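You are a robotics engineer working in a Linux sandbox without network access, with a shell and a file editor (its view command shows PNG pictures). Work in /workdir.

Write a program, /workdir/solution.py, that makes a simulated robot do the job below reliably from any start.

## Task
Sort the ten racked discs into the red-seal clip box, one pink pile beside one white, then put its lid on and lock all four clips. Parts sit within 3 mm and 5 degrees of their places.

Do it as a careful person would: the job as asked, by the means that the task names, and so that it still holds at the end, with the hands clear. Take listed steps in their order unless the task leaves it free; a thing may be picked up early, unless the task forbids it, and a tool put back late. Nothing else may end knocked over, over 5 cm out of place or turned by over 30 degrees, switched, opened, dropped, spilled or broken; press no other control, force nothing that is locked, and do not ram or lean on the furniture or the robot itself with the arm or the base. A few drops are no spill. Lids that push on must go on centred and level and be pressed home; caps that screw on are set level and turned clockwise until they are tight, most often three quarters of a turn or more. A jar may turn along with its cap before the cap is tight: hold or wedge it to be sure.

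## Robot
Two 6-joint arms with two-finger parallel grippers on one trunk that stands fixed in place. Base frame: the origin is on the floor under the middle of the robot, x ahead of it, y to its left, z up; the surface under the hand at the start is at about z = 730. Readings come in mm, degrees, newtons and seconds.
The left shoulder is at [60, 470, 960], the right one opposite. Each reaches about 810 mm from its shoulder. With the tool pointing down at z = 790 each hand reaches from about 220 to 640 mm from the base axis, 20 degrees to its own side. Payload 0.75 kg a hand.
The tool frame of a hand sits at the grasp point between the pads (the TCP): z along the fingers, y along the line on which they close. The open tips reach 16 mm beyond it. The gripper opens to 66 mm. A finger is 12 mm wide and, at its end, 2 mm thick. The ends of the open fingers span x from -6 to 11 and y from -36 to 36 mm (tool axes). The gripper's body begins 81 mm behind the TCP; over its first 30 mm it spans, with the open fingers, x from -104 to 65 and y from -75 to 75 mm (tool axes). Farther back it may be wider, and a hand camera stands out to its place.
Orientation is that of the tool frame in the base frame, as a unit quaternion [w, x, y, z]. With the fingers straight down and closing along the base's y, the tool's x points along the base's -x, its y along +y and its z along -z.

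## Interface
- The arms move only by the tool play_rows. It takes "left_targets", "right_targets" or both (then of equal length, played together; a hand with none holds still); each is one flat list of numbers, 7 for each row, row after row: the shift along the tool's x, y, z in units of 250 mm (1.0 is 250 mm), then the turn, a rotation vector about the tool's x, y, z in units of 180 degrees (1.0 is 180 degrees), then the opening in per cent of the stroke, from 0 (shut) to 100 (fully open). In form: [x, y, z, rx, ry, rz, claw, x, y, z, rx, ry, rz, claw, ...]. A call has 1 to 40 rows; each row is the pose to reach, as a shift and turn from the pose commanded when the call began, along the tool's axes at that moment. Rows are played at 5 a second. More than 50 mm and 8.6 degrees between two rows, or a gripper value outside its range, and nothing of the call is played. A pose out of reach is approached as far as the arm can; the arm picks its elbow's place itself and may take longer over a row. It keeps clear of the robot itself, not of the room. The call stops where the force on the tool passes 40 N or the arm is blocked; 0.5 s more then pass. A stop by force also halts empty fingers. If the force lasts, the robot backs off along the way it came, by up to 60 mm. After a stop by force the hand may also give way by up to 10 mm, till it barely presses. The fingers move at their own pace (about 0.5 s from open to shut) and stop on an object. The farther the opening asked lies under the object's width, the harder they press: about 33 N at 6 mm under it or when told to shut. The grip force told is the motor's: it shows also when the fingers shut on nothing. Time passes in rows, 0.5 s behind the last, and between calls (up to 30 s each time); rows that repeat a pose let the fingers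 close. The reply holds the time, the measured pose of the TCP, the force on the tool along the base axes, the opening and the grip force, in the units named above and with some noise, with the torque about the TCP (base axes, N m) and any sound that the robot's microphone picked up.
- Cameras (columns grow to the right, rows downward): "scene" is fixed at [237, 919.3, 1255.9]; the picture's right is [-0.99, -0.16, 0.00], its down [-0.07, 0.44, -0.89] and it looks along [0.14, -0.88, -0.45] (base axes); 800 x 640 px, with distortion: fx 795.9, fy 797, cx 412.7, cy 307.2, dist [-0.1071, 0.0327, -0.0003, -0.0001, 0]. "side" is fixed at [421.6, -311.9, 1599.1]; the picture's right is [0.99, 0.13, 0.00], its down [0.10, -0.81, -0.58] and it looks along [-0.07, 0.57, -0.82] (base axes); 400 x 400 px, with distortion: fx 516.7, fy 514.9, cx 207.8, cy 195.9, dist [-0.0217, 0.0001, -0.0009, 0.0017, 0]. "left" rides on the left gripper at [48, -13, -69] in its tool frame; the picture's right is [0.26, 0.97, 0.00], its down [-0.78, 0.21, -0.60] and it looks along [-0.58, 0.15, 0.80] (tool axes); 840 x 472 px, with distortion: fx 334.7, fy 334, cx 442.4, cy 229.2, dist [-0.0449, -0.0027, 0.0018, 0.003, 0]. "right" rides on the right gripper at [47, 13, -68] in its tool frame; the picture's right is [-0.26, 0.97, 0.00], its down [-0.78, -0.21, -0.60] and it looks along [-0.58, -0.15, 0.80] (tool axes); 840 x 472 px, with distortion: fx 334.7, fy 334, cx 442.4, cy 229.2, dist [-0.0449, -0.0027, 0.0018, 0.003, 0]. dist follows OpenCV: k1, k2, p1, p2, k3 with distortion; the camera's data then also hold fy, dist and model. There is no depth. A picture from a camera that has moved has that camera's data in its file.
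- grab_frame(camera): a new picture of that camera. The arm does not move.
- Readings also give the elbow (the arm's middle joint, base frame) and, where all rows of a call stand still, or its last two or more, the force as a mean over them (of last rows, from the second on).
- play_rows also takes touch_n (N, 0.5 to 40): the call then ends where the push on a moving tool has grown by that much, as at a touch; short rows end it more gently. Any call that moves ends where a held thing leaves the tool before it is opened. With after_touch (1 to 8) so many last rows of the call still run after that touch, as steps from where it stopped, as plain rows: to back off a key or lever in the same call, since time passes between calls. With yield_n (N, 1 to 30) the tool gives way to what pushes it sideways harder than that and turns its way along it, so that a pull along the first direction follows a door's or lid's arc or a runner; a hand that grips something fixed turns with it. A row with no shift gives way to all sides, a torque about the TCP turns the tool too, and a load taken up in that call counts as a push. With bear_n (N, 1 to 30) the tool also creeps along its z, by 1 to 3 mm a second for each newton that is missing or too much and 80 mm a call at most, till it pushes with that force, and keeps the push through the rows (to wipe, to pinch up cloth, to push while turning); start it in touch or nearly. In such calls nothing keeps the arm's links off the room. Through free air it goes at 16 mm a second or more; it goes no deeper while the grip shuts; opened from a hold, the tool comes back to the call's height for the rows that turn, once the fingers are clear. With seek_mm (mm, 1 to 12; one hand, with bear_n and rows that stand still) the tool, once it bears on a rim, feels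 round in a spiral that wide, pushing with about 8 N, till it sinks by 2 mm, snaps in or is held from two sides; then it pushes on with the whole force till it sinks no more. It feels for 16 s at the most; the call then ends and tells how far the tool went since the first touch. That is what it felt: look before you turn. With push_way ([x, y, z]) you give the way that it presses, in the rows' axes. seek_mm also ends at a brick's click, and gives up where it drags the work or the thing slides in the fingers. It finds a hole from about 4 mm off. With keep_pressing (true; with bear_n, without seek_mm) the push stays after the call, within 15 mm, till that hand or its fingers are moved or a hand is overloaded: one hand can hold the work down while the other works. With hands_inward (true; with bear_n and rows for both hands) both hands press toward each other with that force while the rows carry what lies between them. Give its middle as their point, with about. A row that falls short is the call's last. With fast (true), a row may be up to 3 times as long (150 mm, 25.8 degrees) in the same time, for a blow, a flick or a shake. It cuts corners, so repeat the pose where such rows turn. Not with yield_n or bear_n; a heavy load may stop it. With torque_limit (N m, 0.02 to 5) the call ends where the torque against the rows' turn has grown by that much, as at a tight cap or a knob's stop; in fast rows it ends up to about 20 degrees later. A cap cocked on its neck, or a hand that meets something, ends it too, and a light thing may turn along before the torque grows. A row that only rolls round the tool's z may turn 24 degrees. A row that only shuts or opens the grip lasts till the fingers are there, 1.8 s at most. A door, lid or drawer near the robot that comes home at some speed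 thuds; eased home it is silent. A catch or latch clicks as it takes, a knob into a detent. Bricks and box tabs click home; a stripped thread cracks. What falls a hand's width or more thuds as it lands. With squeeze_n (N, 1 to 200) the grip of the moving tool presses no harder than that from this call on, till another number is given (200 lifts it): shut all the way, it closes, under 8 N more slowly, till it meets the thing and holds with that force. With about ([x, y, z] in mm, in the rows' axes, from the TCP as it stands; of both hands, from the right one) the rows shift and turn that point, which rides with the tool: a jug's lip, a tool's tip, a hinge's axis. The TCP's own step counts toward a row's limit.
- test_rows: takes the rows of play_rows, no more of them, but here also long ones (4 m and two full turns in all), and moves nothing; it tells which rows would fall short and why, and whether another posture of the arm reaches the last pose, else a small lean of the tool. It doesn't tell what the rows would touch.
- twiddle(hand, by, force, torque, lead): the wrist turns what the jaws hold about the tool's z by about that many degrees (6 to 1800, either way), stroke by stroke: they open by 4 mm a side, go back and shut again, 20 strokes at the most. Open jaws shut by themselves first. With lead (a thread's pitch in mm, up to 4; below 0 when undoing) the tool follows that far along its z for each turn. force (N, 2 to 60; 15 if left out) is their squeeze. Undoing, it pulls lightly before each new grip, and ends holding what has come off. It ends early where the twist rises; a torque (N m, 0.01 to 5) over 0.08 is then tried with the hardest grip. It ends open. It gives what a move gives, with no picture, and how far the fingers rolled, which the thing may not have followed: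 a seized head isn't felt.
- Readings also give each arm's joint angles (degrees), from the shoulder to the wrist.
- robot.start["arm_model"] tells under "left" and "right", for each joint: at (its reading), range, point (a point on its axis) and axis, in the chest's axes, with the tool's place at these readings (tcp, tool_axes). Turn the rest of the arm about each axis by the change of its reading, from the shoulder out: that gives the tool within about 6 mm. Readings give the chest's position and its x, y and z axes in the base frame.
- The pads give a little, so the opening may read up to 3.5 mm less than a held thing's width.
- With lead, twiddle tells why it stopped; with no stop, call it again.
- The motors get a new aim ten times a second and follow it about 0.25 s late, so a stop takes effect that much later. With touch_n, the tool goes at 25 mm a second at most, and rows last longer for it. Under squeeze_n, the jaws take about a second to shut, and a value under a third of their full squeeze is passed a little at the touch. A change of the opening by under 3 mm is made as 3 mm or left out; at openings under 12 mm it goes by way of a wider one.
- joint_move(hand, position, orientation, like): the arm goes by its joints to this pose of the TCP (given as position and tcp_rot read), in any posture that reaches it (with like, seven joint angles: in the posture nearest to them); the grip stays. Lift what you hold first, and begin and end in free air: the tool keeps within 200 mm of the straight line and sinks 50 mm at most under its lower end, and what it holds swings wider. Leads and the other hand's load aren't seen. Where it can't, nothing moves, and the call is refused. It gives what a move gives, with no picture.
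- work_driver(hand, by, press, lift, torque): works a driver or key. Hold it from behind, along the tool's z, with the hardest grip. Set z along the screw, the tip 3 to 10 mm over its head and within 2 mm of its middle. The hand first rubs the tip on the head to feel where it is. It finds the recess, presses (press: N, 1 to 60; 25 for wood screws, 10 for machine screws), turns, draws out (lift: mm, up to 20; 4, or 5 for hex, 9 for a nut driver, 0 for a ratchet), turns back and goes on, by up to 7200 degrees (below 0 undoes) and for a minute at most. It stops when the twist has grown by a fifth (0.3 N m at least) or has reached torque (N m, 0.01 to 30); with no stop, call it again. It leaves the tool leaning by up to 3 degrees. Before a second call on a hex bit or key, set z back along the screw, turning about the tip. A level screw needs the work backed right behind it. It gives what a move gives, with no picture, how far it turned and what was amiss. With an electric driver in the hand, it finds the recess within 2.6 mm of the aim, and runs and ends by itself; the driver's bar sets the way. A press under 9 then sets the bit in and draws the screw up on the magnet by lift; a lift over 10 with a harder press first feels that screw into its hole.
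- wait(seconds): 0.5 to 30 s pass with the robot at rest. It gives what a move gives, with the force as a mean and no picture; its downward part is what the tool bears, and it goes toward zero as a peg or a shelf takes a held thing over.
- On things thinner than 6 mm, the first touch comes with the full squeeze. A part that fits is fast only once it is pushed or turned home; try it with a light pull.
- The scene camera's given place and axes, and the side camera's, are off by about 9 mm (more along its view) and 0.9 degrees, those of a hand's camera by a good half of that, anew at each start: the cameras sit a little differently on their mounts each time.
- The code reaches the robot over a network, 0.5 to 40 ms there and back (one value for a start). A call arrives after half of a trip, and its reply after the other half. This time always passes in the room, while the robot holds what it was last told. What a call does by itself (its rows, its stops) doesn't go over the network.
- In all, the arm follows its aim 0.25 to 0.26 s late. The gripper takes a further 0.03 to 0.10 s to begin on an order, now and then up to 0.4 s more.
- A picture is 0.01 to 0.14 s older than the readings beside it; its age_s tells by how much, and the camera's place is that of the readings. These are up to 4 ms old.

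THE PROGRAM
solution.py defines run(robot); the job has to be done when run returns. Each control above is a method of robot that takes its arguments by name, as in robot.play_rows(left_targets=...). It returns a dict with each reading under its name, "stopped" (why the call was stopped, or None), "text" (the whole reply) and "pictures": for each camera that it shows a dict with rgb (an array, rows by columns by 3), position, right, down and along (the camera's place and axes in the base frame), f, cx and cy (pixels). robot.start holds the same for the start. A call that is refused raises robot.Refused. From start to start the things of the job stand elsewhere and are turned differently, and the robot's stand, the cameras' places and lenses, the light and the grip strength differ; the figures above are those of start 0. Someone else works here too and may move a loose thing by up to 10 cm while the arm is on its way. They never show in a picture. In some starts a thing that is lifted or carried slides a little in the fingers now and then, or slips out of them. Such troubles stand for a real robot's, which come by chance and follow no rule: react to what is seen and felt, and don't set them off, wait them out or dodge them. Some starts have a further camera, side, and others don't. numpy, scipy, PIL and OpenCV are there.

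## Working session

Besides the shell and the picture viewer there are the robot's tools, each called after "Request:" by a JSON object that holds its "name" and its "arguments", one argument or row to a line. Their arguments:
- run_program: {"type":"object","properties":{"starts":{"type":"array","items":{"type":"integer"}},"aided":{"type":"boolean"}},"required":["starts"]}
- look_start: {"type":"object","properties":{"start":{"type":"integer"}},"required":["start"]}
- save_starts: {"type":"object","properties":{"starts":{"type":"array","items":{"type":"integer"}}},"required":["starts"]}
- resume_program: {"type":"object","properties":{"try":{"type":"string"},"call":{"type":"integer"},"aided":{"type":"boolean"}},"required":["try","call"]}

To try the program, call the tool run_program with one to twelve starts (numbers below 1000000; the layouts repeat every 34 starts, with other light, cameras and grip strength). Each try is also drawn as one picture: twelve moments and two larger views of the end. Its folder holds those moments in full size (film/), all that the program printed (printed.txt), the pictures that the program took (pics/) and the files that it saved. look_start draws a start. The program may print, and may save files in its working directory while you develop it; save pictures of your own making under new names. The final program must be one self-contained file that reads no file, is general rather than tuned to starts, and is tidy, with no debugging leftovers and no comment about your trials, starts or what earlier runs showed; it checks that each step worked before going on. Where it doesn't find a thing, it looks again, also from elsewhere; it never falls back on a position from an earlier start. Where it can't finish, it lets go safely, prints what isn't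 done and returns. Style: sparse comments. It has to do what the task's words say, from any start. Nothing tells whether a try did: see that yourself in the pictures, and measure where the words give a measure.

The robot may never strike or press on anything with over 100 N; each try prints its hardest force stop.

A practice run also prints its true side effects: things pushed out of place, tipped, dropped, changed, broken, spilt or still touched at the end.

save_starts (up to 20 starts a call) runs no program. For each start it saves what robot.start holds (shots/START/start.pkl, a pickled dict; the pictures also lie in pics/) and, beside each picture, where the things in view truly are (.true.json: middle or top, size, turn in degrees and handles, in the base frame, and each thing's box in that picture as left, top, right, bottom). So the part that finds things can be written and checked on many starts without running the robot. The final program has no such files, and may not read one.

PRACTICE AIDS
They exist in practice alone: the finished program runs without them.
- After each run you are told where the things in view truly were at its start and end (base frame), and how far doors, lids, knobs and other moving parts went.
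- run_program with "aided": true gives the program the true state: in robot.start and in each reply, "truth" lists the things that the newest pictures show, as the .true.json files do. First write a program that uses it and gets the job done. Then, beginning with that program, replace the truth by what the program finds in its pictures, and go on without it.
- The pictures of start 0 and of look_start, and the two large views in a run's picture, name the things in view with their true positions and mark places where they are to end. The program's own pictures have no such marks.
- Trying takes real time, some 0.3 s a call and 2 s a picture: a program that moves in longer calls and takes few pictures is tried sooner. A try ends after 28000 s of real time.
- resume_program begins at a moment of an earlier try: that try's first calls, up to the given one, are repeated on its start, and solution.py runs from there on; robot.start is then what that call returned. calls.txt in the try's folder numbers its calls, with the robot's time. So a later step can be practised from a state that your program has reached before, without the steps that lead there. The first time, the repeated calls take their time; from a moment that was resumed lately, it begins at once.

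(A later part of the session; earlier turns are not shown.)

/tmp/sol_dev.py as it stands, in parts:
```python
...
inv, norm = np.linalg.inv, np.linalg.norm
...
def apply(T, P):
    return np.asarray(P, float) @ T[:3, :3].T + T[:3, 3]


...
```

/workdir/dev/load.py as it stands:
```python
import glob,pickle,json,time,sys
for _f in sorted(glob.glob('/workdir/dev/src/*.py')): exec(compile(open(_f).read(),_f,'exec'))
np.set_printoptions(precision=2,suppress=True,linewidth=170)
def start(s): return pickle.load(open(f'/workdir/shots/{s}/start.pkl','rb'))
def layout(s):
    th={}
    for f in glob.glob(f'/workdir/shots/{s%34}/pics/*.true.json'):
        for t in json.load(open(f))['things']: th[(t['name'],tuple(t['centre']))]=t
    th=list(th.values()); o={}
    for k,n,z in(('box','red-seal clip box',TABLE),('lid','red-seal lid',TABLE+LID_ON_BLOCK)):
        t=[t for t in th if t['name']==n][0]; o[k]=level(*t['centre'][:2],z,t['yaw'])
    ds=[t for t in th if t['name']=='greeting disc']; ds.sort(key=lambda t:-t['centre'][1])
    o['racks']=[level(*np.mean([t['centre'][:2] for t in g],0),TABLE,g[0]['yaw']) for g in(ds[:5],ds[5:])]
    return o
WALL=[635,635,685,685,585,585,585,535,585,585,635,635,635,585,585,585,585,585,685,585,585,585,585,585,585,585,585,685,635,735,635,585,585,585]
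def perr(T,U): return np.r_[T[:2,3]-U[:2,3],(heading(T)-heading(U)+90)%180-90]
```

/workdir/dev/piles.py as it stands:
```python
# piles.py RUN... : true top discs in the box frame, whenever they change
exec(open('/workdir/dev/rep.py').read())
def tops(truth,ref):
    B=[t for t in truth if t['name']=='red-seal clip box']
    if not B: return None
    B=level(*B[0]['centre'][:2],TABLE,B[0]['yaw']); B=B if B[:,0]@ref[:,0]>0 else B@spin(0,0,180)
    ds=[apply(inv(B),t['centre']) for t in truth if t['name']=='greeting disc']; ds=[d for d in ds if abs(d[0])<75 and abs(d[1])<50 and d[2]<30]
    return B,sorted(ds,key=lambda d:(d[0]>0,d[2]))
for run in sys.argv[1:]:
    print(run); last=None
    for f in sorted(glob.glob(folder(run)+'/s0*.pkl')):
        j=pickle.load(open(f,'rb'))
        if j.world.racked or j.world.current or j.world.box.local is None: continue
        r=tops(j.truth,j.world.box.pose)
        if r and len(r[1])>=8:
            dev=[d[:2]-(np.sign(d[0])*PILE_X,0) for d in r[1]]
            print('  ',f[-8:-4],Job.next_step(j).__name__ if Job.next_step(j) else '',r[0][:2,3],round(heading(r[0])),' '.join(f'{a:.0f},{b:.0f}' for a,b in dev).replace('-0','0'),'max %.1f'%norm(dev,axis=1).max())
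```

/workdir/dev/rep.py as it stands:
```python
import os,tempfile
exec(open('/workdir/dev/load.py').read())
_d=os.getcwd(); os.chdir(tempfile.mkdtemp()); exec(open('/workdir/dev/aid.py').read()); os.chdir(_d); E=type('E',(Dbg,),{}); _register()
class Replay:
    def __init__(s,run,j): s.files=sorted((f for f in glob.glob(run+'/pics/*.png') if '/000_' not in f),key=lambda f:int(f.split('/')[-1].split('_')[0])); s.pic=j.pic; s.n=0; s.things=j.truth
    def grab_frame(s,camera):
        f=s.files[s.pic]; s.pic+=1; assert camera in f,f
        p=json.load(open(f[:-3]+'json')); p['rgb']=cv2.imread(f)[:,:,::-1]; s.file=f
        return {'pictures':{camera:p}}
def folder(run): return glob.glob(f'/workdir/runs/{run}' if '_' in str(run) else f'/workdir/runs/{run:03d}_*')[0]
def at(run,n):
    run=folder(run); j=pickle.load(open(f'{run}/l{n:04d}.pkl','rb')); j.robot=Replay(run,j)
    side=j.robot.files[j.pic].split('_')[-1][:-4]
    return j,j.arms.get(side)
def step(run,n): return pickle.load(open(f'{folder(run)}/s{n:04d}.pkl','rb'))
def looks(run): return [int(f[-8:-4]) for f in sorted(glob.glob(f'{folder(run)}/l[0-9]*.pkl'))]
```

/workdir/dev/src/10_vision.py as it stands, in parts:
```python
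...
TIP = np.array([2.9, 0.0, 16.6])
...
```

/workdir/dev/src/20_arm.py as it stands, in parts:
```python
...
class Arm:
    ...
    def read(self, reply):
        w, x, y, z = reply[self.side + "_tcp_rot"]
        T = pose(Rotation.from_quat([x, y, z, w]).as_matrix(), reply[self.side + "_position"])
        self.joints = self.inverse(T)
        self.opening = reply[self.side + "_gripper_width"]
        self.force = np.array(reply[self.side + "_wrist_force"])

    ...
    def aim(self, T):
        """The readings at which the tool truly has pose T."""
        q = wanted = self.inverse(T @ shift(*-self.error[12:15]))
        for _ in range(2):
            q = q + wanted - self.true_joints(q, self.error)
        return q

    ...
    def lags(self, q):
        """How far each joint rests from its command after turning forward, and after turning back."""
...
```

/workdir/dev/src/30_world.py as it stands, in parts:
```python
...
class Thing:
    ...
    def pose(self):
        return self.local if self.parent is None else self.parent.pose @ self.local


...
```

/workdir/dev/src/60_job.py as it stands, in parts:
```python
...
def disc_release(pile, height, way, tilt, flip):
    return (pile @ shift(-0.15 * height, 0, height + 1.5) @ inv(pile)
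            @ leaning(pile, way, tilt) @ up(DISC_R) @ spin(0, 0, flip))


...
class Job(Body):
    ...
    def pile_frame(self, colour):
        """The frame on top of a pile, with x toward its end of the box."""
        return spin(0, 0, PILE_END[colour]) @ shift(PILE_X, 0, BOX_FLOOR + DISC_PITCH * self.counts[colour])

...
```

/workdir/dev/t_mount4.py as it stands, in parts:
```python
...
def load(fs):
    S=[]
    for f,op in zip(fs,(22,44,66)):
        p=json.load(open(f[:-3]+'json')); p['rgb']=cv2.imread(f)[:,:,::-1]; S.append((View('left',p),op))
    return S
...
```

```bash
cd /workdir; python3 dev/sumr.py 064
```

```text
064_start104 steps 35 #590 inspect t=805 misfit ['3.4', '3.4', '0.5'] heard ['snap', 'click', 'click', 'click', 'click']
     pick_l:2.3 lay_li(0mm 0d):2.3 lock_c(6mm 0d):1.5 lock_c(2mm 0d):2.3 lock_c(1mm 0d):1.5 lock_c(3mm 1d):1.7 inspec(2mm 0d):1.7
       0,2 0,2 0,2 0,1 0,0 0,-1 1,1 1,1 1,2 1,0
       1,1 0,0 1,1 1,0 1,1 0,0 1,2 1,1 1,2 1,-1
064_start113 steps 31 #540 inspect t=665 misfit ['1.2'] heard ['snap', 'click', 'click', 'click', 'click']
     pick_l:2.3 lay_li(0mm 0d):2.3 lock_c(3mm 1d):2.1 lock_c(2mm 0d):3.5 lock_c(1mm 0d):2.1 lock_c(4mm 1d):3.3 inspec(4mm 1d):2.1
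       0,1 -1,1 0,-2 -1,-1 0,1 0,1 0,0 0,0 0,1 0,0
       0,2 0,2 0,-2 0,-1 0,2 0,2 0,2 -1,1 0,2 0,2
064_start131 steps 36 #649 inspect t=885 misfit ['3.0', '3.0', '0.8'] heard ['snap', 'click', 'click', 'click', 'click']
     #526 pick_lid TROUBLE the fingers missed the lid's ridge
     pick_l:8.4 pick_l(0mm 0d):8.4 lay_li(0mm 0d):8.4 lock_c(3mm 3d):8.5 lock_c(3mm 0d):8.3 lock_c(3mm 1d):8.0 lock_c(4mm 1d):9.1 inspec(3mm 0d):9.1
       -1,2 -1,1 -1,2 -1,0 -2,1 -3,1 -3,3 -5,0 -7,4 1,2
       -1,6 -1,5 -1,6 0,5 -1,4 -2,3 -2,5 -4,3 -5,7 1,5
064_start134 steps 30 #566 inspect t=696 misfit ['2.9', '2.9', '0.6'] heard ['snap', 'click', 'click', 'click', 'click']
     pick_l:2.1 lay_li(0mm 0d):2.1 lock_c(2mm 2d):3.5 lock_c(4mm 0d):3.3 lock_c(3mm 0d):3.3 lock_c(3mm 0d):3.3 inspec(1mm 0d):4.3
       0,2 0,1 0,-2 0,0 1,-1 1,0 1,-2 1,0 1,0 1,0
       0,4 0,3 0,0 0,2 0,-1 -1,0 0,-1 -1,0 -1,1 -1,1
064_start150 steps 30 #528 inspect t=695 misfit ['5.7', '5.7', '2.1', '2.1', '0.0'] heard ['snap', 'click', 'click', 'click', 'click']
     pick_l:3.5 lay_li(0mm 0d):3.5 lock_c(12mm 1d):2.0 lock_c(3mm 3d):4.5 lock_c(4mm 0d):4.5 lock_c(3mm 0d):5.4 inspec(4mm 2d):5.3
       0,4 0,4 1,3 -1,2 0,1 0,1 0,-1 0,1 0,0 0,0
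       -1,4 -1,4 -1,5 -1,4 -1,3 0,2 -1,1 0,2 -1,1 -1,2
064_start151 steps 30 #473 inspect t=602 misfit ['2.9', '2.9', '3.2', '3.2', '0.6'] heard ['snap', 'click', 'click', 'click', 'click']
     pick_l:1.2 lay_li(0mm 0d):1.2 lock_c(7mm 177d):1.4 lock_c(4mm 0d):1.2 lock_c(3mm 1d):0.6 lock_c(3mm 1d):1.2 inspec(3mm 0d):1.2
       -1,1 -1,0 -1,1 0,1 0,1 1,0 1,0 1,-1 1,0 1,-1
       0,-1 0,-1 -1,-1 0,0 0,-1 -1,0 0,-1 0,0 0,-1 0,-1
```

```bash
cd /workdir; cat dev/sumr.py; grep -n "true piles\|plan \|LEAN\|TROUBLE\|==" runs/064_start131/log.txt | cut -c1-330 | head -90
```

```text
# sumr.py RUN : one short block per start
exec(open('/workdir/dev/rep.py').read())
exec(open('/workdir/dev/piles.py').read().split('for run in')[0].split('\n',2)[2])
for d in sorted(glob.glob(f'/workdir/runs/{int(sys.argv[1]):03d}_*')):
    if sys.argv[2:] and d.split('start')[-1] not in sys.argv[2:]: continue
    L=open(d+'/log.txt').read().split('\n'); steps=[l for l in L if l.startswith('==')]
    print(d.split('/')[-1],'steps',len(steps),' '.join(steps[-1].split()[1:4]),'misfit',[l.split()[1] for l in L if 'misfit' in l][::1],'heard',re.findall(r"heard: ([a-z, ]+)",' '.join(L)))
    n=''
    for l in L:
        if l.startswith('=='): n=' '.join(l.split()[1:3])
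        if 'TROUBLE' in l or 'Error' in l: print('    ',n,l[:110])
    o=[]; last=None
    for f in sorted(glob.glob(d+'/s0*.pkl')):
        j=pickle.load(open(f,'rb'))
        if j.world.racked or j.world.current or j.world.box.local is None: continue
        r=tops(j.truth,j.world.box.pose)
        if r and len(r[1])>=8:
            dev=[p[:2]-(np.sign(p[0])*PILE_X,0) for p in r[1]]; mv='' if last is None else '(%.0fmm %.0fd)'%gap(last,r[0]); last=r[0]
            o.append(f'{Job.next_step(j).__name__[:6] if Job.next_step(j) else ""}{mv}:{norm(dev,axis=1).max():.1f}')
            if len(o)==1: first=dev
    if o: print('    ',' '.join(o)); [print('      ',' '.join(f'{a:.0f},{b:.0f}' for a,b in x).replace('-0','0')) for x in (first,dev)]
1:== #0 calibrate t=0 wall=530,0,0.0,s0 0.00 0.00 0.00 0.00 0.00 0.00 0.00 0.00 0.00 0.00
4:== #8 calibrate t=8 wall=530,0,0.0,s0 0.00 0.00 0.00 0.00 0.00 0.00 0.00 0.00 0.00 0.00
6:== #16 survey t=17 wall=530,0,0.0,s0 0.00 0.00 0.00 0.00 0.00 0.00 0.00 0.00 0.00 0.00
13:== #30 next_disc t=43 wall=728,102,0.0,s26 0.04 0.24 0.22 0.05 0.21 0.21 0.21 0.02 0.21 0.01
18:== #45 lay_disc t=65 wall=727,101,0.1,s26 0.04 0.24 0.21 0.19 0.21 0.21 0.02 0.21 0.01 0.04
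19:  plan white (np.float64(2.6245856326747923), (0, 24, 180))
26:  #60 l t0.1 o27.7 corr[ 0.1 -0.1  0.1] r1:20/25 !box:11/14 disc:38/44 LEAN[-34.9  -0.4   9.6] slope9 finger0.7 true[-36.    0.7   7. ]T6
28:  true piles [-36.1   1.7   3. ]
30:== #64 next_disc t=88 wall=730,103,0.3,s26 0.04 0.24 0.21 0.19 0.21 0.21 0.02 0.21 0.01
35:== #80 lay_disc t=107 wall=730,102,0.3,s26 0.22 0.22 0.21 0.21 0.21 0.02 0.21 0.01 0.02
36:  plan white (np.float64(2.662577118259241), (0, 24, 180))
43:  #99 l t0.1 o27.7 corr[-0.1  0.5 -0.3] r1:17/27 !box:12/18 disc:38/44 W:27/28 LEAN[-35.    1.2  10.5] slope9 finger2.8 true[-36.1   1.7   8. ]T175
44:  #101 l t0.1 o27.7 corr[0.  0.  0.2] r1:19/26 !box:11/15 disc:37/44 W:27/27 LEAN[-35.    0.1  10.1] slope8 finger0.9 true[-36.    0.7   7. ]T176
46:  true piles [-36.1   1.7   3. ] [-36.    0.7   5. ]
48:== #105 next_disc t=136 wall=730,102,0.3,s26 0.22 0.22 0.21 0.21 0.21 0.02 0.21 0.00
53:== #122 lay_disc t=157 wall=730,102,0.3,s26 0.22 0.22 0.21 0.21 0.02 0.21 0.00 0.22
54:  plan pink (np.float64(2.514406977123976), (0, 24, 0))
61:  #141 l t0.1 o27.7 corr[-0.3 -0.3  0.1] r0:48/49 box:24/33 disc:46/46 W:10/10 Ebox[-3.7  3.   0.8] LEAN[36.4  0.  10.3] slope13 finger0.5 true[36.   1.3 11. ]T12
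63:  true piles [-36.1   1.7   3. ] [-36.    0.7   5. ] [36.   1.3  3. ]
65:== #145 next_disc t=183 wall=730,101,0.3,s26 0.22 0.21 0.21 0.21 0.02 0.21 0.00
70:== #160 lay_disc t=202 wall=730,101,0.3,s26 0.22 0.21 0.21 0.02 0.21 0.00 0.21
71:  plan pink (np.float64(2.4935836699255614), (0, 24, 0))
78:  #175 l t0.1 o27.7 corr[-0.3 -0.  -0.2] r0:49/50 box:24/34 disc:46/46 P:22/27 !W:9/10 Ebox[-3.6  3.1  0.8] LEAN[36.3 -0.2 11.1] slope12 finger-1.0 true[36.   1.3 12. ]T12
80:  true piles [-36.1   1.7   3. ] [-36.    0.7   5. ] [36.   1.3  3. ] [35.   0.2  5. ]
82:== #179 next_disc t=224 wall=730,101,0.3,s26 0.22 0.21 0.21 0.02 0.21 0.00
87:== #193 lay_disc t=241 wall=729,102,0.4,s26 0.21 0.21 0.02 0.21 0.00 0.22
88:  plan pink (np.float64(2.4422225641474617), (0, 24, 0))
95:  #213 l t0.1 o27.7 corr[-0.   0.1 -0.2] r0:48/49 box:22/30 disc:47/48 P:21/26 W:10/10 Ebox[-3.6  3.3  0.7] LEAN[36.3  1.6 11.1] slope11 finger-0.5 true[35.9  2.3 12. ]T10
96:  #215 l t0.1 o27.7 corr[-0.1 -0.   0.1] r0:49/50 box:19/26 disc:47/47 P:23/28 !W:9/10 Ebox[-3.6  3.3  0.8] LEAN[36.2  0.4 10.3] slope9 finger-3.2 true[36.   1.3 10. ]T8
98:  true piles [-36.1   1.7   3. ] [-36.    0.7   5. ] [36.   1.3  3. ] [35.   0.2  5. ] [36.   1.3  6. ]
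100:== #219 next_disc t=270 wall=729,102,0.4,s26 0.21 0.21 0.02 0.21 0.01
105:== #237 lay_disc t=294 wall=727,97,0.0,s26 0.20 0.20 0.21 0.01 0.02
106:  plan white None
113:  true piles [-36.1   1.7   3. ] [-36.    0.7   5. ] [36.   1.3  3. ] [35.   0.2  5. ] [36.   1.3  6. ]
115:== #256 lay_disc t=322 wall=727,97,-0.0,s26 0.20 0.21 0.20 0.01 0.01
116:  plan white (np.float64(2.303017327384949), (0, 24, 180))
123:  #273 l t0.1 o27.7 corr[ 0.5  0.5 -0.2] !r1:8/27 !box:12/20 disc:45/45 P:25/25 W:24/27 LEAN[-36.2  -0.8  11.5] slope11 finger0.0 true[-36.    0.7  13. ]T12
124:  #275 l t0.1 o27.7 corr[-0.1  0.2 -0.1] !r1:11/27 !box:15/22 disc:44/45 P:22/26 W:20/26 LEAN[-36.7   0.5  10.9] slope11 finger2.9 true[-36.1   1.7  12. ]T11
126:  true piles [-35.1   1.8   3. ] [-35.    0.8   5. ] [-35.1   1.8   6. ] [36.   1.3  3. ] [36.   0.3  5. ] [36.   1.3  6. ]
128:== #279 next_disc t=352 wall=727,98,-0.0,s26 0.20 0.21 0.20 0.01
133:== #293 lay_disc t=371 wall=727,98,-0.0,s26 0.20 0.21 0.01 0.20
134:  plan pink None
141:  true piles [-35.1   1.8   3. ] [-35.    0.8   5. ] [-35.1   1.8   6. ] [36.   1.3  3. ] [36.   0.3  5. ] [36.   1.3  6. ]
143:== #313 lay_disc t=400 wall=727,98,-0.0,s26 0.20 0.21 0.01 0.20
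144:  plan pink (np.float64(3.0653434205591332), (0, 24, 0))
151:  #333 l t0.1 o27.7 corr[-0.2  0.1 -0.3] r0:49/50 box:33/41 disc:46/47 P:26/26 !W:8/10 Ebox[-5.6  1.6  0.1] LEAN[36.2 -0.8 13.2] slope11 finger1.1 true[36.   0.3 14. ]T169
152:  #335 l t0.1 o27.7 corr[-0.2 -0.   0.2] r0:48/48 box:31/44 disc:47/48 !P:14/26 W:16/16 Ebox[-5.6  1.9  0.2] LEAN[36.3  0.8 12.3] slope10 finger4.1 true[36.   1.3 12. ]T171
153:  #337 l t0.1 o27.7 corr[ 0. -0. -0.] r0:49/49 box:27/39 disc:46/46 P:23/27 !W:6/11 Ebox[-5.8  1.1  0.1] LEAN[36.7 -0.  11.5] slope7 finger2.2 true[37.   1.3 11. ]T173
155:  true piles [-36.1   1.7   3. ] [-36.    0.7   5. ] [-36.1   1.7   6. ] [36.   1.3  3. ] [35.   0.2  5. ] [35.9  2.3  6. ] [35.   0.2  7. ]
157:== #341 next_disc t=435 wall=727,98,0.0,s26 0.20 0.21 0.01
162:== #359 lay_disc t=460 wall=727,98,0.0,s26 0.20 0.01 0.21
163:  plan pink None
170:  true piles [-36.1   1.7   3. ] [-36.    0.7   5. ] [-36.1   1.7   6. ] [36.   1.3  3. ] [35.   0.2  5. ] [35.9  2.3  6. ] [35.   0.2  7. ]
172:== #374 lay_disc t=484 wall=727,98,0.0,s26 0.20 0.00 0.20
173:  plan pink (np.float64(3.0444673302551175), (0, 24, 0))
180:  #393 l t0.1 o27.7 corr[-0. -0.  0.] r0:48/50 box:34/44 disc:48/48 P:23/28 !W:9/11 Ebox[-6.   1.3  0.1] LEAN[36.3  1.1 13.8] slope10 finger0.3 true[35.9  2.3 14. ]T170
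181:  #395 l t0.1 o27.7 corr[-0.1 -0.   0. ] r0:51/52 box:34/40 disc:47/47 P:30/31 !W:8/10 Ebox[-6.1  1.4  0.2] LEAN[36.4  0.2 13.2] slope9 finger-1.6 true[36.   1.3 13. ]T171
183:  true piles [-35.1   1.8   3. ] [-35.    0.8   5. ] [-36.1   1.7   6. ] [36.   1.3  3. ] [36.   0.3  5. ] [35.9  2.3  6. ] [36.   0.3  7. ] [35.9  2.3  9. ]
185:== #399 next_disc t=516 wall=727,98,0.0,s26 0.20 0.00
190:== #417 lay_disc t=541 wall=727,99,0.0,s26 0.00 0.20
191:  plan pink None
198:  true piles [-35.1   1.8   3. ] [-35.    0.8   5. ] [-36.1   1.7   6. ] [36.   1.3  3. ] [36.   0.3  5. ] [35.9  2.3  6. ] [36.   0.3  7. ] [35.9  2.3  9. ]
200:== #432 lay_disc t=565 wall=727,99,0.0,s26 0.00 0.20
201:  plan pink (np.float64(3.052098439806086), (0, 24, 0))
208:  #453 l t0.1 o27.7 corr[-0.1 -0.7  0.2] r0:51/51 box:33/46 disc:35/45 P:17/30 !W:8/10 Ebox[-5.9 -0.6  0.2] LEAN[34.4  0.9 14.7] slope6 finger-0.4 true
209:  #455 l t0.1 o27.7 corr[-0.  -0.1  0.1] r0:43/52 box:25/43 !lid:8/10 disc:38/47 P:18/31 !W:6/11 Ebox[-5.9 -0.3  0.4] LEAN[34.6  0.8 13.8] slope5 finger-3.7 true
210:  #457 l t0.1 o27.7 corr[-0.2  0.1  0.1] r0:51/53 box:26/39 !lid:10/11 disc:41/47 P:20/32 !W:6/12 Ebox[-6.  -0.   0.5] LEAN[34.8  0.5 13.4] slope5 finger-6.5 true
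212:  true piles [-35.1   1.8   3. ] [-36.    0.7   4. ] [-36.1   1.7   6. ] [34.   1.2  4. ]T1 [33.   1.2  6. ]T2 [31.9  3.1  7. ]T2 [30.  0.  9.]T178 [27.9  4.  10. ]T178 [35.9  2.3 11. ]T178
214:== #461 next_disc t=601 wall=727,99,0.1,s26 0.00
219:== #479 lay_disc t=626 wall=727,99,0.0,s26 0.00
220:  plan white None
227:  true piles [-35.1   1.8   3. ] [-36.    0.7   4. ] [-36.1   1.7   6. ] [34.   1.2  4. ]T1 [33.   1.2  6. ]T2 [31.9  3.1  7. ]T2 [30.  0.  9.]T178 [27.9  4.  10. ]T178 [35.9  2.3 11. ]T178
229:== #498 lay_disc t=653 wall=727,99,0.0,s26 0.00
230:  plan white (np.float64(2.3099482033568597), (0, 24, 180))
237:  #517 l t0.2 o27.7 corr[ 0.   0.4 -0.4] !r1:17/36 box:18/27 disc:45/45 P:23/23 W:20/27 Ebox[-5.6  1.8  0.6] LEAN[-36.7  -0.9  15.2] slope16 finger2.1 true[-37.   -0.3  17. ]T16
238:  #519 l t0.1 o27.7 corr[-0.2  0.1  0. ] !r1:17/36 box:18/27 disc:45/45 P:24/24 W:23/28 Ebox[-5.9  2.   0.6] LEAN[-37.1  -0.7  15.2] slope16 finger2.5 true[-37.   -0.3  17. ]T16
239:  #521 l t0.1 o27.7 corr[-0.1  0.1  0. ] !r1:20/38 box:18/28 disc:45/45 P:24/24 W:22/28 Ebox[-6.1  2.1  0.6] LEAN[-37.3  -0.8  15.3] slope16 finger2.5 true[-37.   -0.3  17. ]T16
241:  true piles [-36.1   1.7   3. ] [-36.    0.7   4. ] [-36.1   1.7   6. ] [-36.   -0.3  10. ]T5 [33.   1.2  4. ]T1 [32.   1.1  6. ]T2 [31.9  3.1  7. ]T2 [30.  0.  9.]T178 [27.9  4.  10. ]T178 [35.9  2.3 11. ]T178
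243:== #526 pick_lid t=687 wall=727,99,0.1,s26 
247:TROUBLE the fingers missed the lid's ridge
248:== #542 pick_lid t=709 wall=727,99,0.1,s26 
253:== #559 lay_lid t=727 wall=727,100,0.1,s26 
266:== #596 lock_clip t=783 wall=727,100,0.1,s26 
271:== #610 lock_clip t=806 wall=727,99,0.1,s26 
276:== #624 lock_clip t=832 wall=727,99,0.1,s26 
281:== #634 lock_clip t=857 wall=727,99,0.1,s26 
286:== #649 inspect t=885 wall=727,99,0.1,s26 
```

```bash
cd /workdir; sed -n '172,183p;200,212p;229,253p' runs/064_start131/log.txt | cut -c1-300; ls runs/064_start131 | head -30; sed -n 430,460p runs/064_start131/calls.txt | cut -c1-200
```

```text
== #374 lay_disc t=484 wall=727,98,0.0,s26 0.20 0.00 0.20
  plan pink (np.float64(3.0444673302551175), (0, 24, 0))
  scene#378 r0:70/104 r1:99/99 box:94/160 lid:112/160 disc:48/48 slide [-0. -0.  0.]
  #377 l t0.4 o0.4 corr[ 0.1 -0.3  0.4] r0:70/104 !r1:99/99 box:94/160 !lid:112/160 disc:48/48 P:44/46 W:37/37 Ebox[-5.7  1.1  0.3] held[ 1.  -0.  33.3  0.1] inbox[ 42.3  -1.3 117.5] err[ 0.3 -0.7  0.5]
  scene#383 r0:68/91 r1:97/98 box:62/133 lid:111/160 disc:43/47 slide [-0. -0.  0.]
  #382 l t0.4 o0.4 corr[ 0.1  0.1 -0.2] r0:68/91 !r1:97/98 box:62/133 !lid:111/160 disc:43/47 P:53/53 W:33/33 Ebox[-5.8  1.1  0.3] held[ 1.  -0.  33.4  0.1] inbox[53.3  1.4 59.8] err[ 0.4 -0.4 -0.2]
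  scene#388 r0:60/78 r1:97/98 box:69/140 lid:113/160 disc:29/47 slide [-0. -0.  0.]
  #387 l t0.4 o0.4 corr[ 0.1 -0.  -0.2] r0:60/78 !r1:97/98 box:69/140 !lid:113/160 disc:29/47 P:43/50 W:28/30 Ebox[-5.8  1.   0.3] held[ 0.9 -0.  33.5  0. ] inbox[55.1 -0.4 40.7] err[ 1.1 -1.3 -0.3]
  #393 l t0.1 o27.7 corr[-0. -0.  0.] r0:48/50 box:34/44 disc:48/48 P:23/28 !W:9/11 Ebox[-6.   1.3  0.1] LEAN[36.3  1.1 13.8] slope10 finger0.3 true[35.9  2.3 14. ]T170
  #395 l t0.1 o27.7 corr[-0.1 -0.   0. ] r0:51/52 box:34/40 disc:47/47 P:30/31 !W:8/10 Ebox[-6.1  1.4  0.2] LEAN[36.4  0.2 13.2] slope9 finger-1.6 true[36.   1.3 13. ]T171
  #399 l t0.1 o65.5 corr[-0.1  0.1  0. ] r0:86/86 r1:34/34 box:146/148 lid:117/117 P:56/60 W:59/60 Ebox[-6.1  1.5  0.2] Elid[-6.   2.3  0. ]
  true piles [-35.1   1.8   3. ] [-35.    0.8   5. ] [-36.1   1.7   6. ] [36.   1.3  3. ] [36.   0.3  5. ] [35.9  2.3  6. ] [36.   0.3  7. ] [35.9  2.3  9. ]
== #432 lay_disc t=565 wall=727,99,0.0,s26 0.00 0.20
  plan pink (np.float64(3.052098439806086), (0, 24, 0))
  scene#436 r0:75/104 r1:103/104 box:94/160 lid:113/160 disc:49/49 slide [-0. -0.  0.]
  #435 l t0.4 o0.4 corr[ 0.  -0.2  0.2] r0:75/104 !r1:103/104 box:94/160 !lid:113/160 disc:49/49 P:42/42 W:35/35 Ebox[-5.7  1.7  0.3] held[ 2.5  0.1 33.8  0.1] inbox[ 44.7  -2.7 118. ] err[ 0.6 -0.3  0. ]
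  scene#441 r0:68/90 r1:104/104 box:64/133 lid:107/160 disc:42/47 slide [-0. -0.  0.]
  #440 l t0.4 o0.4 corr[ 0.1  0.  -0.1] r0:68/90 !r1:104/104 box:64/133 !lid:107/160 disc:42/47 P:48/48 W:33/33 Ebox[-5.8  1.7  0.3] held[ 2.4  0.1 33.8  0.1] inbox[50.5 -1.6 62.3] err[ 0.5 -1.3 -0.7]
  scene#446 r0:54/70 r1:104/104 box:62/140 lid:118/160 disc:39/48 slide [-0. -0.  0.]
  #445 l t0.5 o0.4 corr[ 0.1 -0.1 -0.8] r0:54/70 !r1:104/104 box:62/140 !lid:118/160 disc:39/48 P:28/48 !W:13/29 Ebox[-5.7 -1.2  0.3] held[ 2.3  0.1 33.8  0. ] inbox[59.   2.5 37.9] err[ 3.1 -1.5 -1.1]
  #453 l t0.1 o27.7 corr[-0.1 -0.7  0.2] r0:51/51 box:33/46 disc:35/45 P:17/30 !W:8/10 Ebox[-5.9 -0.6  0.2] LEAN[34.4  0.9 14.7] slope6 finger-0.4 true
  #455 l t0.1 o27.7 corr[-0.  -0.1  0.1] r0:43/52 box:25/43 !lid:8/10 disc:38/47 P:18/31 !W:6/11 Ebox[-5.9 -0.3  0.4] LEAN[34.6  0.8 13.8] slope5 finger-3.7 true
  #457 l t0.1 o27.7 corr[-0.2  0.1  0.1] r0:51/53 box:26/39 !lid:10/11 disc:41/47 P:20/32 !W:6/12 Ebox[-6.  -0.   0.5] LEAN[34.8  0.5 13.4] slope5 finger-6.5 true
  #461 l t0.1 o65.5 corr[-0.1  0.1 -0.1] r0:87/87 r1:33/33 box:146/147 lid:117/117 P:44/60 W:51/60 Ebox[-6.   0.5  0.5] Elid[-5.9  2.2  0. ]
  true piles [-35.1   1.8   3. ] [-36.    0.7   4. ] [-36.1   1.7   6. ] [34.   1.2  4. ]T1 [33.   1.2  6. ]T2 [31.9  3.1  7. ]T2 [30.  0.  9.]T178 [27.9  4.  10. ]T178 [35.9  2.3 11. ]T178
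== #498 lay_disc t=653 wall=727,99,0.0,s26 0.00
  plan white (np.float64(2.3099482033568597), (0, 24, 180))
  scene#502 r0:58/86 r1:104/104 box:61/128 lid:111/160 disc:46/49 slide [-0.  0. -0.]
  #501 l t0.6 o0.4 corr[-0.4 -0.1 -0. ] !r0:58/86 r1:104/104 box:61/128 !lid:111/160 disc:46/49 P:52/60 W:30/48 Ebox[-5.5  1.6  0.6] held[-0.1 -0.  32.6  0.2] inbox[-44.    1.3 112.7] err[ 0.1 -0.2 -0.3]
  scene#505 r0:48/76 r1:104/104 box:57/120 lid:111/160 disc:36/49 slide [ 0.  0. -0.]
  #504 l t0.5 o0.4 corr[-0.  -0.   0.4] !r0:48/76 r1:104/104 box:57/120 !lid:111/160 disc:36/49 P:52/55 W:26/34 Ebox[-5.6  1.7  0.6] held[-0.2 -0.  32.6  0.2] inbox[-52.1  -0.1  60.2] err[-0.  -0.3  0.2]
  scene#510 r0:47/73 r1:104/104 box:59/124 lid:115/160 disc:26/49 slide [ 0.  0. -0.]
  #509 l t0.6 o0.4 corr[-0.1  0.   0.1] !r0:47/73 r1:104/104 box:59/124 !lid:115/160 disc:26/49 P:19/29 W:25/37 Ebox[-5.7  1.8  0.6] held[-0.1 -0.  32.6  0.1] inbox[-56.3   1.1  42.3] err[-0.2  0.   0.3]
  #517 l t0.2 o27.7 corr[ 0.   0.4 -0.4] !r1:17/36 box:18/27 disc:45/45 P:23/23 W:20/27 Ebox[-5.6  1.8  0.6] LEAN[-36.7  -0.9  15.2] slope16 finger2.1 true[-37.   -0.3  17. ]T16
  #519 l t0.1 o27.7 corr[-0.2  0.1  0. ] !r1:17/36 box:18/27 disc:45/45 P:24/24 W:23/28 Ebox[-5.9  2.   0.6] LEAN[-37.1  -0.7  15.2] slope16 finger2.5 true[-37.   -0.3  17. ]T16
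  #521 l t0.1 o27.7 corr[-0.1  0.1  0. ] !r1:20/38 box:18/28 disc:45/45 P:24/24 W:22/28 Ebox[-6.1  2.1  0.6] LEAN[-37.3  -0.8  15.3] slope16 finger2.5 true[-37.   -0.3  17. ]T16
  #526 l t0.1 o65.5 corr[ 0.1 -0.   0.1] r0:74/74 r1:71/71 box:156/156 lid:120/120 P:44/60 W:48/60 Ebox[-6.1  2.1  0.6] Elid[-6.1  2.9 -0. ]
  true piles [-36.1   1.7   3. ] [-36.    0.7   4. ] [-36.1   1.7   6. ] [-36.   -0.3  10. ]T5 [33.   1.2  4. ]T1 [32.   1.1  6. ]T2 [31.9  3.1  7. ]T2 [30.  0.  9.]T178 [27.9  4.  10. ]T178 [35.9  2.3 11. ]T178
  est piles [array([36.,  1.]), array([-36.5,  -1.4])] 
== #526 pick_lid t=687 wall=727,99,0.1,s26 
  #528 l t0.1 o25.7 corr[-0.6  0.2 -0.6] r1:37/37 box:52/56 lid:92/94 P:22/29 Ebox[-6.1  2.1  0.6] Elid[-6.   3.  -0.2]
  #532 l t0.1 o25.7 corr[-0.   0.  -0.1] r1:35/35 box:39/44 lid:83/85 P:19/20 Ebox[-6.2  2.3  0.6] Elid[-6.1  3.3 -0.2]
  #536 l t0.1 o25.7 corr[-0.1  0.1 -0.1] r1:35/35 box:25/33 lid:75/82 P:14/15 Ebox[-6.3  2.3  0.6] Elid[-6.1  3.3 -0.2]
TROUBLE the fingers missed the lid's ridge
== #542 pick_lid t=709 wall=727,99,0.1,s26 
  #544 l t0.3 o26.1 corr[-0.2  0.3 -0.1] r1:39/39 box:51/56 lid:93/95 P:28/30 Ebox[-6.3  2.4  0.6] Elid[-6.2  3.2 -0.5]
  #548 l t0.1 o26.1 corr[-0.1  0.2 -0.3] r1:37/37 box:25/28 lid:84/88 P:18/18 Ebox[-6.4  2.5  0.6] Elid[-6.3  3.3 -0.4]
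  #551 l t0.1 o26.1 corr[-0.   0.   0.1] r1:33/34 box:26/28 lid:77/82 P:10/10 Ebox[-6.4  2.6  0.7] Elid[-6.2  3.3 -0.4]
  #559 l t0.1 o16.0 corr[-0.2  0.1  0. ] r1:26/26 box:31/36 lid:64/68 P:25/30 Ebox[-6.4  2.6  0.6] Elid[-6.2  4.1 -0.3] heldlid[-15.5  81.9  22.6] tilt[-0.9  0. ]
== #559 lay_lid t=727 wall=727,100,0.1,s26 
calls.txt
film
film.png
l0019.pkl
l0021.pkl
l0023.pkl
l0025.pkl
l0028.pkl
l0030.pkl
l0033.pkl
l0035.pkl
l0038.pkl
l0045.pkl
l0047.pkl
l0051.pkl
l0055.pkl
l0060.pkl
l0064.pkl
l0066.pkl
l0069.pkl
l0073.pkl
l0080.pkl
l0082.pkl
l0087.pkl
l0091.pkl
l0099.pkl
l0101.pkl
l0105.pkl
l0107.pkl
l0111.pkl
430 563.0 s play_rows
431 564.7 s play_rows
432 564.8 s grab_frame
433 570.0 s play_rows
434 575.8 s play_rows
435 575.9 s grab_frame
436 576.0 s grab_frame
437 578.2 s play_rows
438 579.4 s play_rows
439 580.5 s play_rows
440 580.6 s grab_frame
441 580.7 s grab_frame
442 582.2 s play_rows
443 583.3 s play_rows
444 584.5 s play_rows
445 584.5 s grab_frame
446 584.7 s grab_frame
447 586.4 s play_rows
448 587.5 s play_rows
449 588.7 s play_rows
450 589.8 s play_rows
451 591.0 s play_rows
452 593.5 s play_rows
453 593.6 s grab_frame
454 594.8 s play_rows
455 594.9 s grab_frame
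456 596.1 s play_rows
457 596.2 s grab_frame
458 597.5 s play_rows
459 598.8 s play_rows
460 601.0 s play_rows
```

```bash
cd /workdir; cat dev/rep.py; cat > dev/t_131.py <<'EOF'
exec(open('/workdir/dev/rep.py').read())
for n,h in ((377,75),(382,20),(387,0),(435,75),(440,20),(445,0)):
    j=pickle.load(open(f'/workdir/runs/064_start131/l{n:04d}.pkl','rb')); w=j.world; a=w.disc.parent
    G=disc_release(w.box.pose@j.pile_frame('pink'),h,0,24,0)@inv(w.disc.local)
    with np.printoptions(precision=2):
        print(n,'off in box',apply(inv(w.box.pose)@a.pose,TIP)-apply(inv(w.box.pose)@G,TIP),'q',a.joints,'q-aim',a.joints-a.aim(G),'q-cmd',a.joints-a.command,'f',a.force); print('    trim',a.trim.ravel(),'lags',a.lags(a.joints).ravel())
EOF
python3 dev/t_131.py
```

```text
import os,tempfile
exec(open('/workdir/dev/load.py').read())
_d=os.getcwd(); os.chdir(tempfile.mkdtemp()); exec(open('/workdir/dev/aid.py').read()); os.chdir(_d); E=type('E',(Dbg,),{}); _register()
class Replay:
    def __init__(s,run,j): s.files=sorted((f for f in glob.glob(run+'/pics/*.png') if '/000_' not in f),key=lambda f:int(f.split('/')[-1].split('_')[0])); s.pic=j.pic; s.n=0; s.things=j.truth
    def grab_frame(s,camera):
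        f=s.files[s.pic]; s.pic+=1; assert camera in f,f
        p=json.load(open(f[:-3]+'json')); p['rgb']=cv2.imread(f)[:,:,::-1]; s.file=f
        return {'pictures':{camera:p}}
def folder(run): return glob.glob(f'/workdir/runs/{run}' if '_' in str(run) else f'/workdir/runs/{run:03d}_*')[0]
def at(run,n):
    run=folder(run); j=pickle.load(open(f'{run}/l{n:04d}.pkl','rb')); j.robot=Replay(run,j)
    side=j.robot.files[j.pic].split('_')[-1][:-4]
    return j,j.arms.get(side)
def step(run,n): return pickle.load(open(f'{folder(run)}/s{n:04d}.pkl','rb'))
def looks(run): return [int(f[-8:-4]) for f in sorted(glob.glob(f'{folder(run)}/l[0-9]*.pkl'))]
377 off in box [-1.31 -1.03  0.44] q [-46.58  49.66  59.48  16.61  87.27 -46.62] q-aim [ 0.08  0.41 -0.85 -0.24  0.53  0.19] q-cmd [-0.01  0.76 -0.15 -0.38  0.67  0.47] f [-10.6  10.    1.5]
    trim [ 0.07 -0.08 -0.06  0.3   0.2  -0.32 -0.04 -0.03 -0.23  0.11  0.02  0.06] lags [-0.1   0.33 -0.13 -0.18 -0.21 -0.52  0.13  2.04  0.7   0.13  0.15  0.26]
382 off in box [ 0.82  1.58 -1.58] q [-46.05  52.81  65.67  17.31  78.33 -49.18] q-aim [-0.07  0.03  0.35  0.01 -0.1  -0.4 ] q-cmd [0.18 0.37 0.18 0.16 0.04 0.14] f [ 2.1 -1.7  3.3]
    trim [ 0.09 -0.09  0.2   0.35  0.2  -0.33  0.02 -0.04 -0.24  0.13  0.02  0.02] lags [-0.08  0.32  0.11 -0.12 -0.22 -0.53  0.19  2.03  0.67  0.16  0.14  0.22]
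387 off in box [-0.2  -0.2  -0.62] q [-45.78  54.35  66.68  17.58  75.37 -49.45] q-aim [-0.02 -0.    0.11  0.05 -0.26  0.05] q-cmd [-0.1   2.03 -0.04 -0.25  0.34  0.27] f [ 11.9 -11.5   0.1]
    trim [ 0.08 -0.09  0.04  0.21  0.26 -0.32  0.02 -0.04 -0.28  0.09  0.27  0.06] lags [-0.09  0.32 -0.06 -0.26 -0.15 -0.52  0.19  2.03  0.62  0.13  0.39  0.26]
435 off in box [ 0.92 -2.52 -0.3 ] q [-46.33  49.31  59.87  17.1   86.78 -46.55] q-aim [ 0.23  0.03 -0.04  0.17 -0.33  0.05] q-cmd [ 0.03  0.2   0.84 -0.38  0.    0.29] f [-9.4  9.7  1.4]
    trim [-0.04 -0.25  0.09 -0.08 -0.05 -0.32 -0.01 -0.09 -0.06 -0.11  0.19  0.03] lags [-0.21  0.16  0.02 -0.56 -0.46 -0.52  0.16  1.98  0.86 -0.09  0.32  0.23]
440 off in box [-1.8  -1.21 -0.68] q [-45.9   53.03  64.48  17.29  78.75 -48.46] q-aim [-0.05  0.33 -0.52 -0.02  0.03  0.  ] q-cmd [ 0.11  2.53 -1.   -0.02  0.46  0.23] f [ 11.8 -12.6  -5. ]
    trim [-0.05 -0.13 -0.8  -0.06 -0.02 -0.32 -0.05  0.39 -0.29 -0.05  0.33  0.05] lags [-0.22  0.28 -0.89 -0.53 -0.43 -0.52  0.12  2.47  0.62 -0.02  0.46  0.25]
445 off in box [ 3.9   2.37 -4.49] q [-45.44  54.48  67.01  17.46  75.63 -48.62] q-aim [ 0.21  0.19  0.76 -0.1  -0.32  0.52] q-cmd [-0.01  0.46 -0.27  0.01  0.25 -0.04] f [-3.3  3.9  3.6]
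    trim [-0.05  0.01 -0.44 -0.05  0.4   0.05 -0.05  0.4  -0.65 -0.    0.19 -0.01] lags [-0.22  0.42 -0.54 -0.51 -0.02 -0.15  0.12  2.47  0.25  0.04  0.31  0.19]
```

```bash
cd /workdir; ls start0 start0/pics shots/0 shots/0/pics; python3 -c "
import json
d=json.load(open('shots/0/pics/000_scene.true.json')) if __import__('os').path.exists('shots/0/pics/000_scene.true.json') else None
print(json.dumps(d)[:3500])"
```

```text
shots/0:
pics
start.pkl

shots/0/pics:
000_left.json
000_left.png
000_left.true.json
000_right.json
000_right.png
000_right.true.json
000_scene.json
000_scene.png
000_scene.true.json
000_side.json
000_side.png
000_side.true.json

start0:
pics

start0/pics:
000_left.json
000_left.png
000_right.json
000_right.png
000_scene.json
000_scene.png
000_side.json
000_side.png
{"time_s": 0.0, "things": [{"name": "red-seal clip box", "centre": [394.0, 158.0, 760.0], "size": [159.0, 104.0, 60.0], "yaw": -133.0, "tilt": 0, "foot_top_z": [730.0, 790.0], "box": [310, 341, 470, 461]}, {"name": "greeting disc", "centre": [428.0, 398.0, 775.0], "size": [70.0, 70.0, 1.0], "yaw": -115.0, "tilt": 90, "foot_top_z": [735.0, 814.0], "box": [269, 491, 324, 565]}, {"name": "greeting disc", "centre": [461.0, 383.0, 775.0], "size": [70.0, 70.0, 1.0], "yaw": -115.0, "tilt": 90, "foot_top_z": [735.0, 814.0], "box": [238, 476, 295, 548]}, {"name": "greeting disc", "centre": [494.0, 368.0, 775.0], "size": [70.0, 70.0, 1.0], "yaw": -115.0, "tilt": 90, "foot_top_z": [735.0, 814.0], "box": [210, 462, 267, 532]}, {"name": "greeting disc", "centre": [526.0, 353.0, 775.0], "size": [70.0, 70.0, 1.0], "yaw": -115.0, "tilt": 90, "foot_top_z": [735.0, 814.0], "box": [183, 448, 240, 516]}, {"name": "greeting disc", "centre": [559.0, 338.0, 775.0], "size": [70.0, 70.0, 1.0], "yaw": -115.0, "tilt":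 90, "foot_top_z": [735.0, 814.0], "box": [158, 435, 215, 502]}, {"name": "greeting disc", "centre": [327.0, -4.0, 775.0], "size": [70.0, 70.0, 1.0], "yaw": -90.0, "tilt": 90, "foot_top_z": [735.0, 814.0], "box": [462, 301, 470, 352]}, {"name": "greeting disc", "centre": [363.0, -4.0, 775.0], "size": [70.0, 70.0, 1.0], "yaw": -90.0, "tilt": 90, "foot_top_z": [735.0, 814.0], "box": [434, 299, 443, 349]}, {"name": "greeting disc", "centre": [399.0, -4.0, 775.0], "size": [70.0, 70.0, 1.0], "yaw": -90.0, "tilt": 90, "foot_top_z": [735.0, 814.0], "box": [406, 297, 417, 347]}, {"name": "greeting disc", "centre": [435.0, -5.0, 775.0], "size": [70.0, 70.0, 1.0], "yaw": -90.0, "tilt": 90, "foot_top_z": [735.0, 814.0], "box": [379, 295, 391, 345]}, {"name": "greeting disc", "centre": [471.0, -5.0, 775.0], "size": [70.0, 70.0, 1.0], "yaw": -90.0, "tilt": 90, "foot_top_z": [735.0, 814.0], "box": [351, 293, 365, 342]}, {"name": "red-seal lid", "centre": [564.0, 180.0, 776.0], "size": [165.0, 110.0, 10.0], "yaw": -96.0, "tilt": 0, "foot_top_z": [771.0, 781.0], "box": [165, 342, 310, 435]}, {"name": "disc rack", "centre": [399.0, -4.0, 744.0], "size": [82.0, 180.0, 28.0], "yaw": -90.0, "tilt": 0, "foot_top_z": [730.0, 758.0], "box": [337, 317, 483, 375]}, {"name": "disc rack", "centre": [494.0, 368.0, 744.0], "size": [82.0, 180.0, 28.0], "yaw": -115.0, "tilt": 0, "foot_top_z": [730.0, 758.0], "box": [145, 489, 345, 603]}, {"name": "red lid one-dot clip", "centre": [554.0, 88.0, 780.0], "handles": [[553.0, 80.0, 780.0]], "moves": "turns", "axis": [0.99, -0.11, 0.0], "pivot": [555.0, 98.0, 779.0], "now": 0.0, "shut_open": [90.0, 0.0], "box": [252, 338, 296, 351]}, {"name": "red lid four-dot clip", "centre": [500.0, 187.0, 780.0], "handles": [[492.0, 188.0, 780.0]], "moves": "turns", "axis":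 [-0.11, -0.99, 0.0], "pivot": [510.0, 186.0, 779.0], "now": 0.0, "shut_open": [90.0, 0.0], "box": [264, 365, 311, 415]}]}
```

View /workdir/start0/pics/000_scene.png

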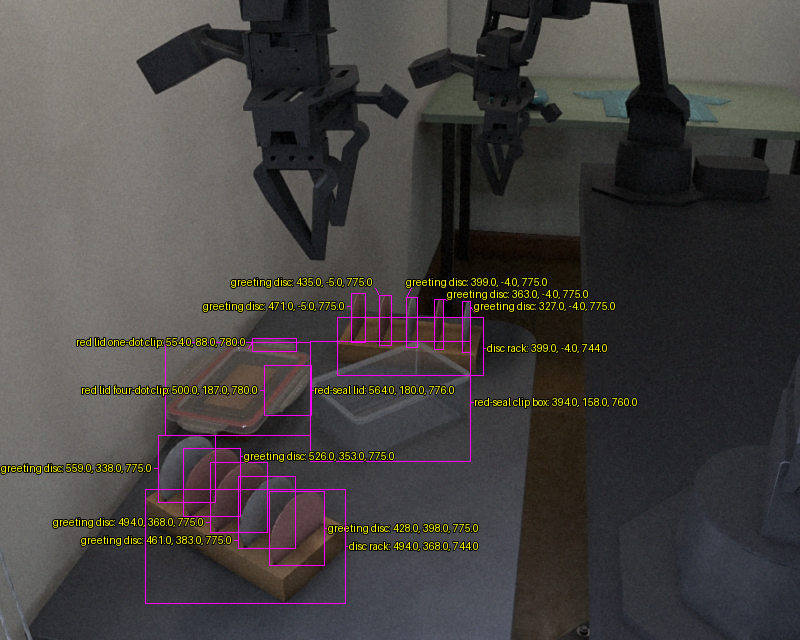

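View /workdir/runs/064_start150/film.png

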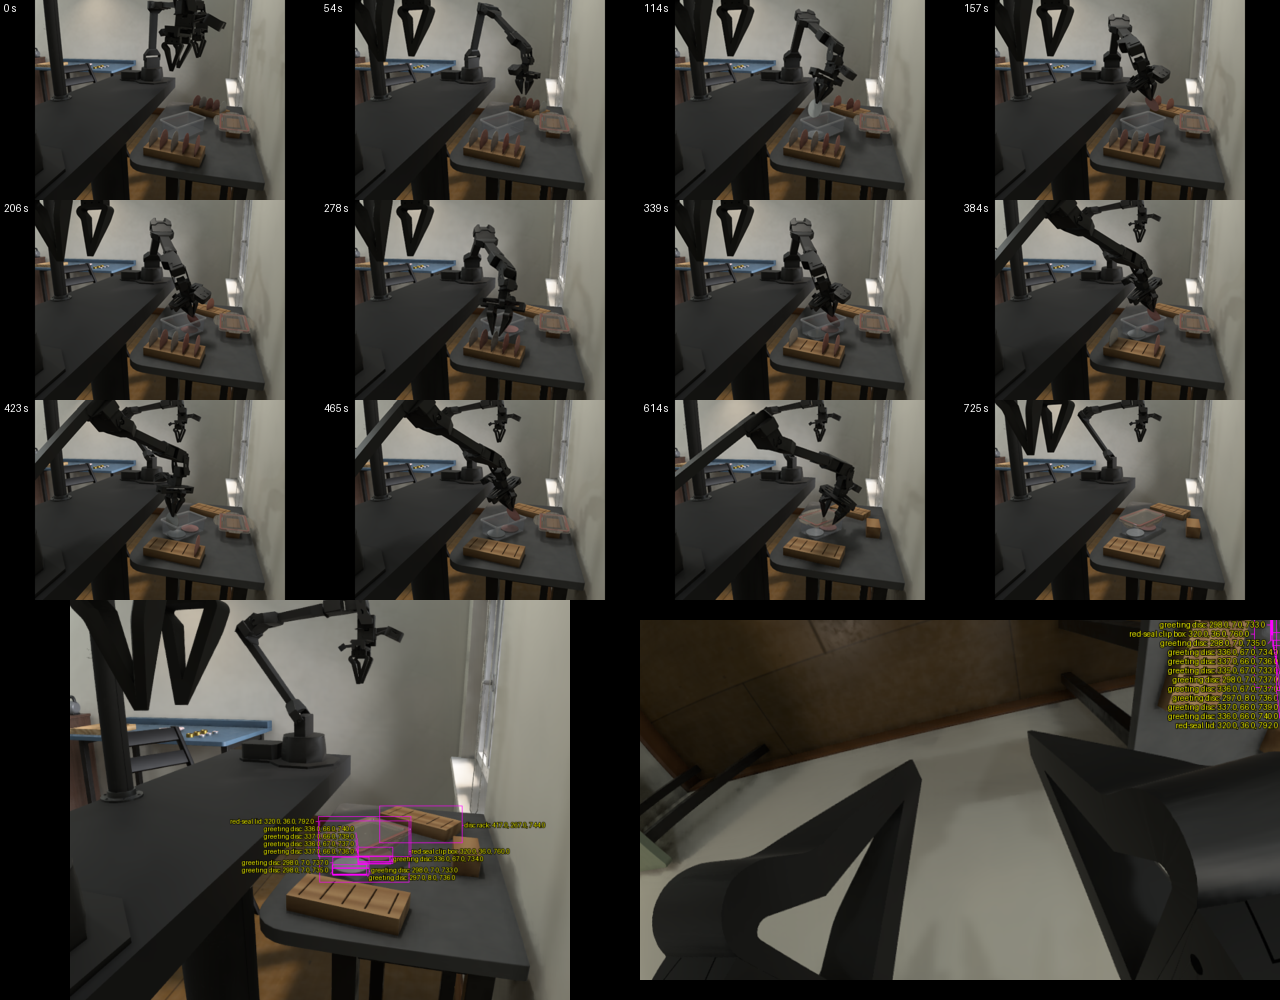

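```bash
cd /workdir; python3 dev/tile.py 1.4 2 1 runs/064_start131/w0441.jpg@150,200,600,560 runs/064_start131/w0446.jpg@150,200,600,560; cat dev/tile.py | head -20
```

```text
import sys,cv2,numpy as np
# tile.py scale ncols gamma files...
sc=float(sys.argv[1]); nc=int(sys.argv[2]); g=float(sys.argv[3]); ims=[]
for f in sys.argv[4:]:
    crop=None
    if '@' in f: f,c=f.split('@'); crop=[int(x) for x in c.split(',')]
    im=cv2.imread(f)
    if crop: im=im[crop[1]:crop[3],crop[0]:crop[2]]
    im=(255*(im/255.)**g).astype(np.uint8)
    im=cv2.resize(im,None,fx=sc,fy=sc,interpolation=cv2.INTER_AREA if sc<1 else cv2.INTER_CUBIC)
    cv2.putText(im,f.split('/')[-1][:-4],(5,15),0,0.5,(0,255,255),1); ims.append(im)
H=max(i.shape[0] for i in ims); W=max(i.shape[1] for i in ims)
ims=[cv2.copyMakeBorder(i,0,H-i.shape[0],0,W-i.shape[1],0) for i in ims]
while len(ims)%nc: ims.append(ims[0]*0)
cv2.imwrite('/workdir/dev/m.png',np.vstack([np.hstack(ims[i:i+nc]) for i in range(0,len(ims),nc)]))
```

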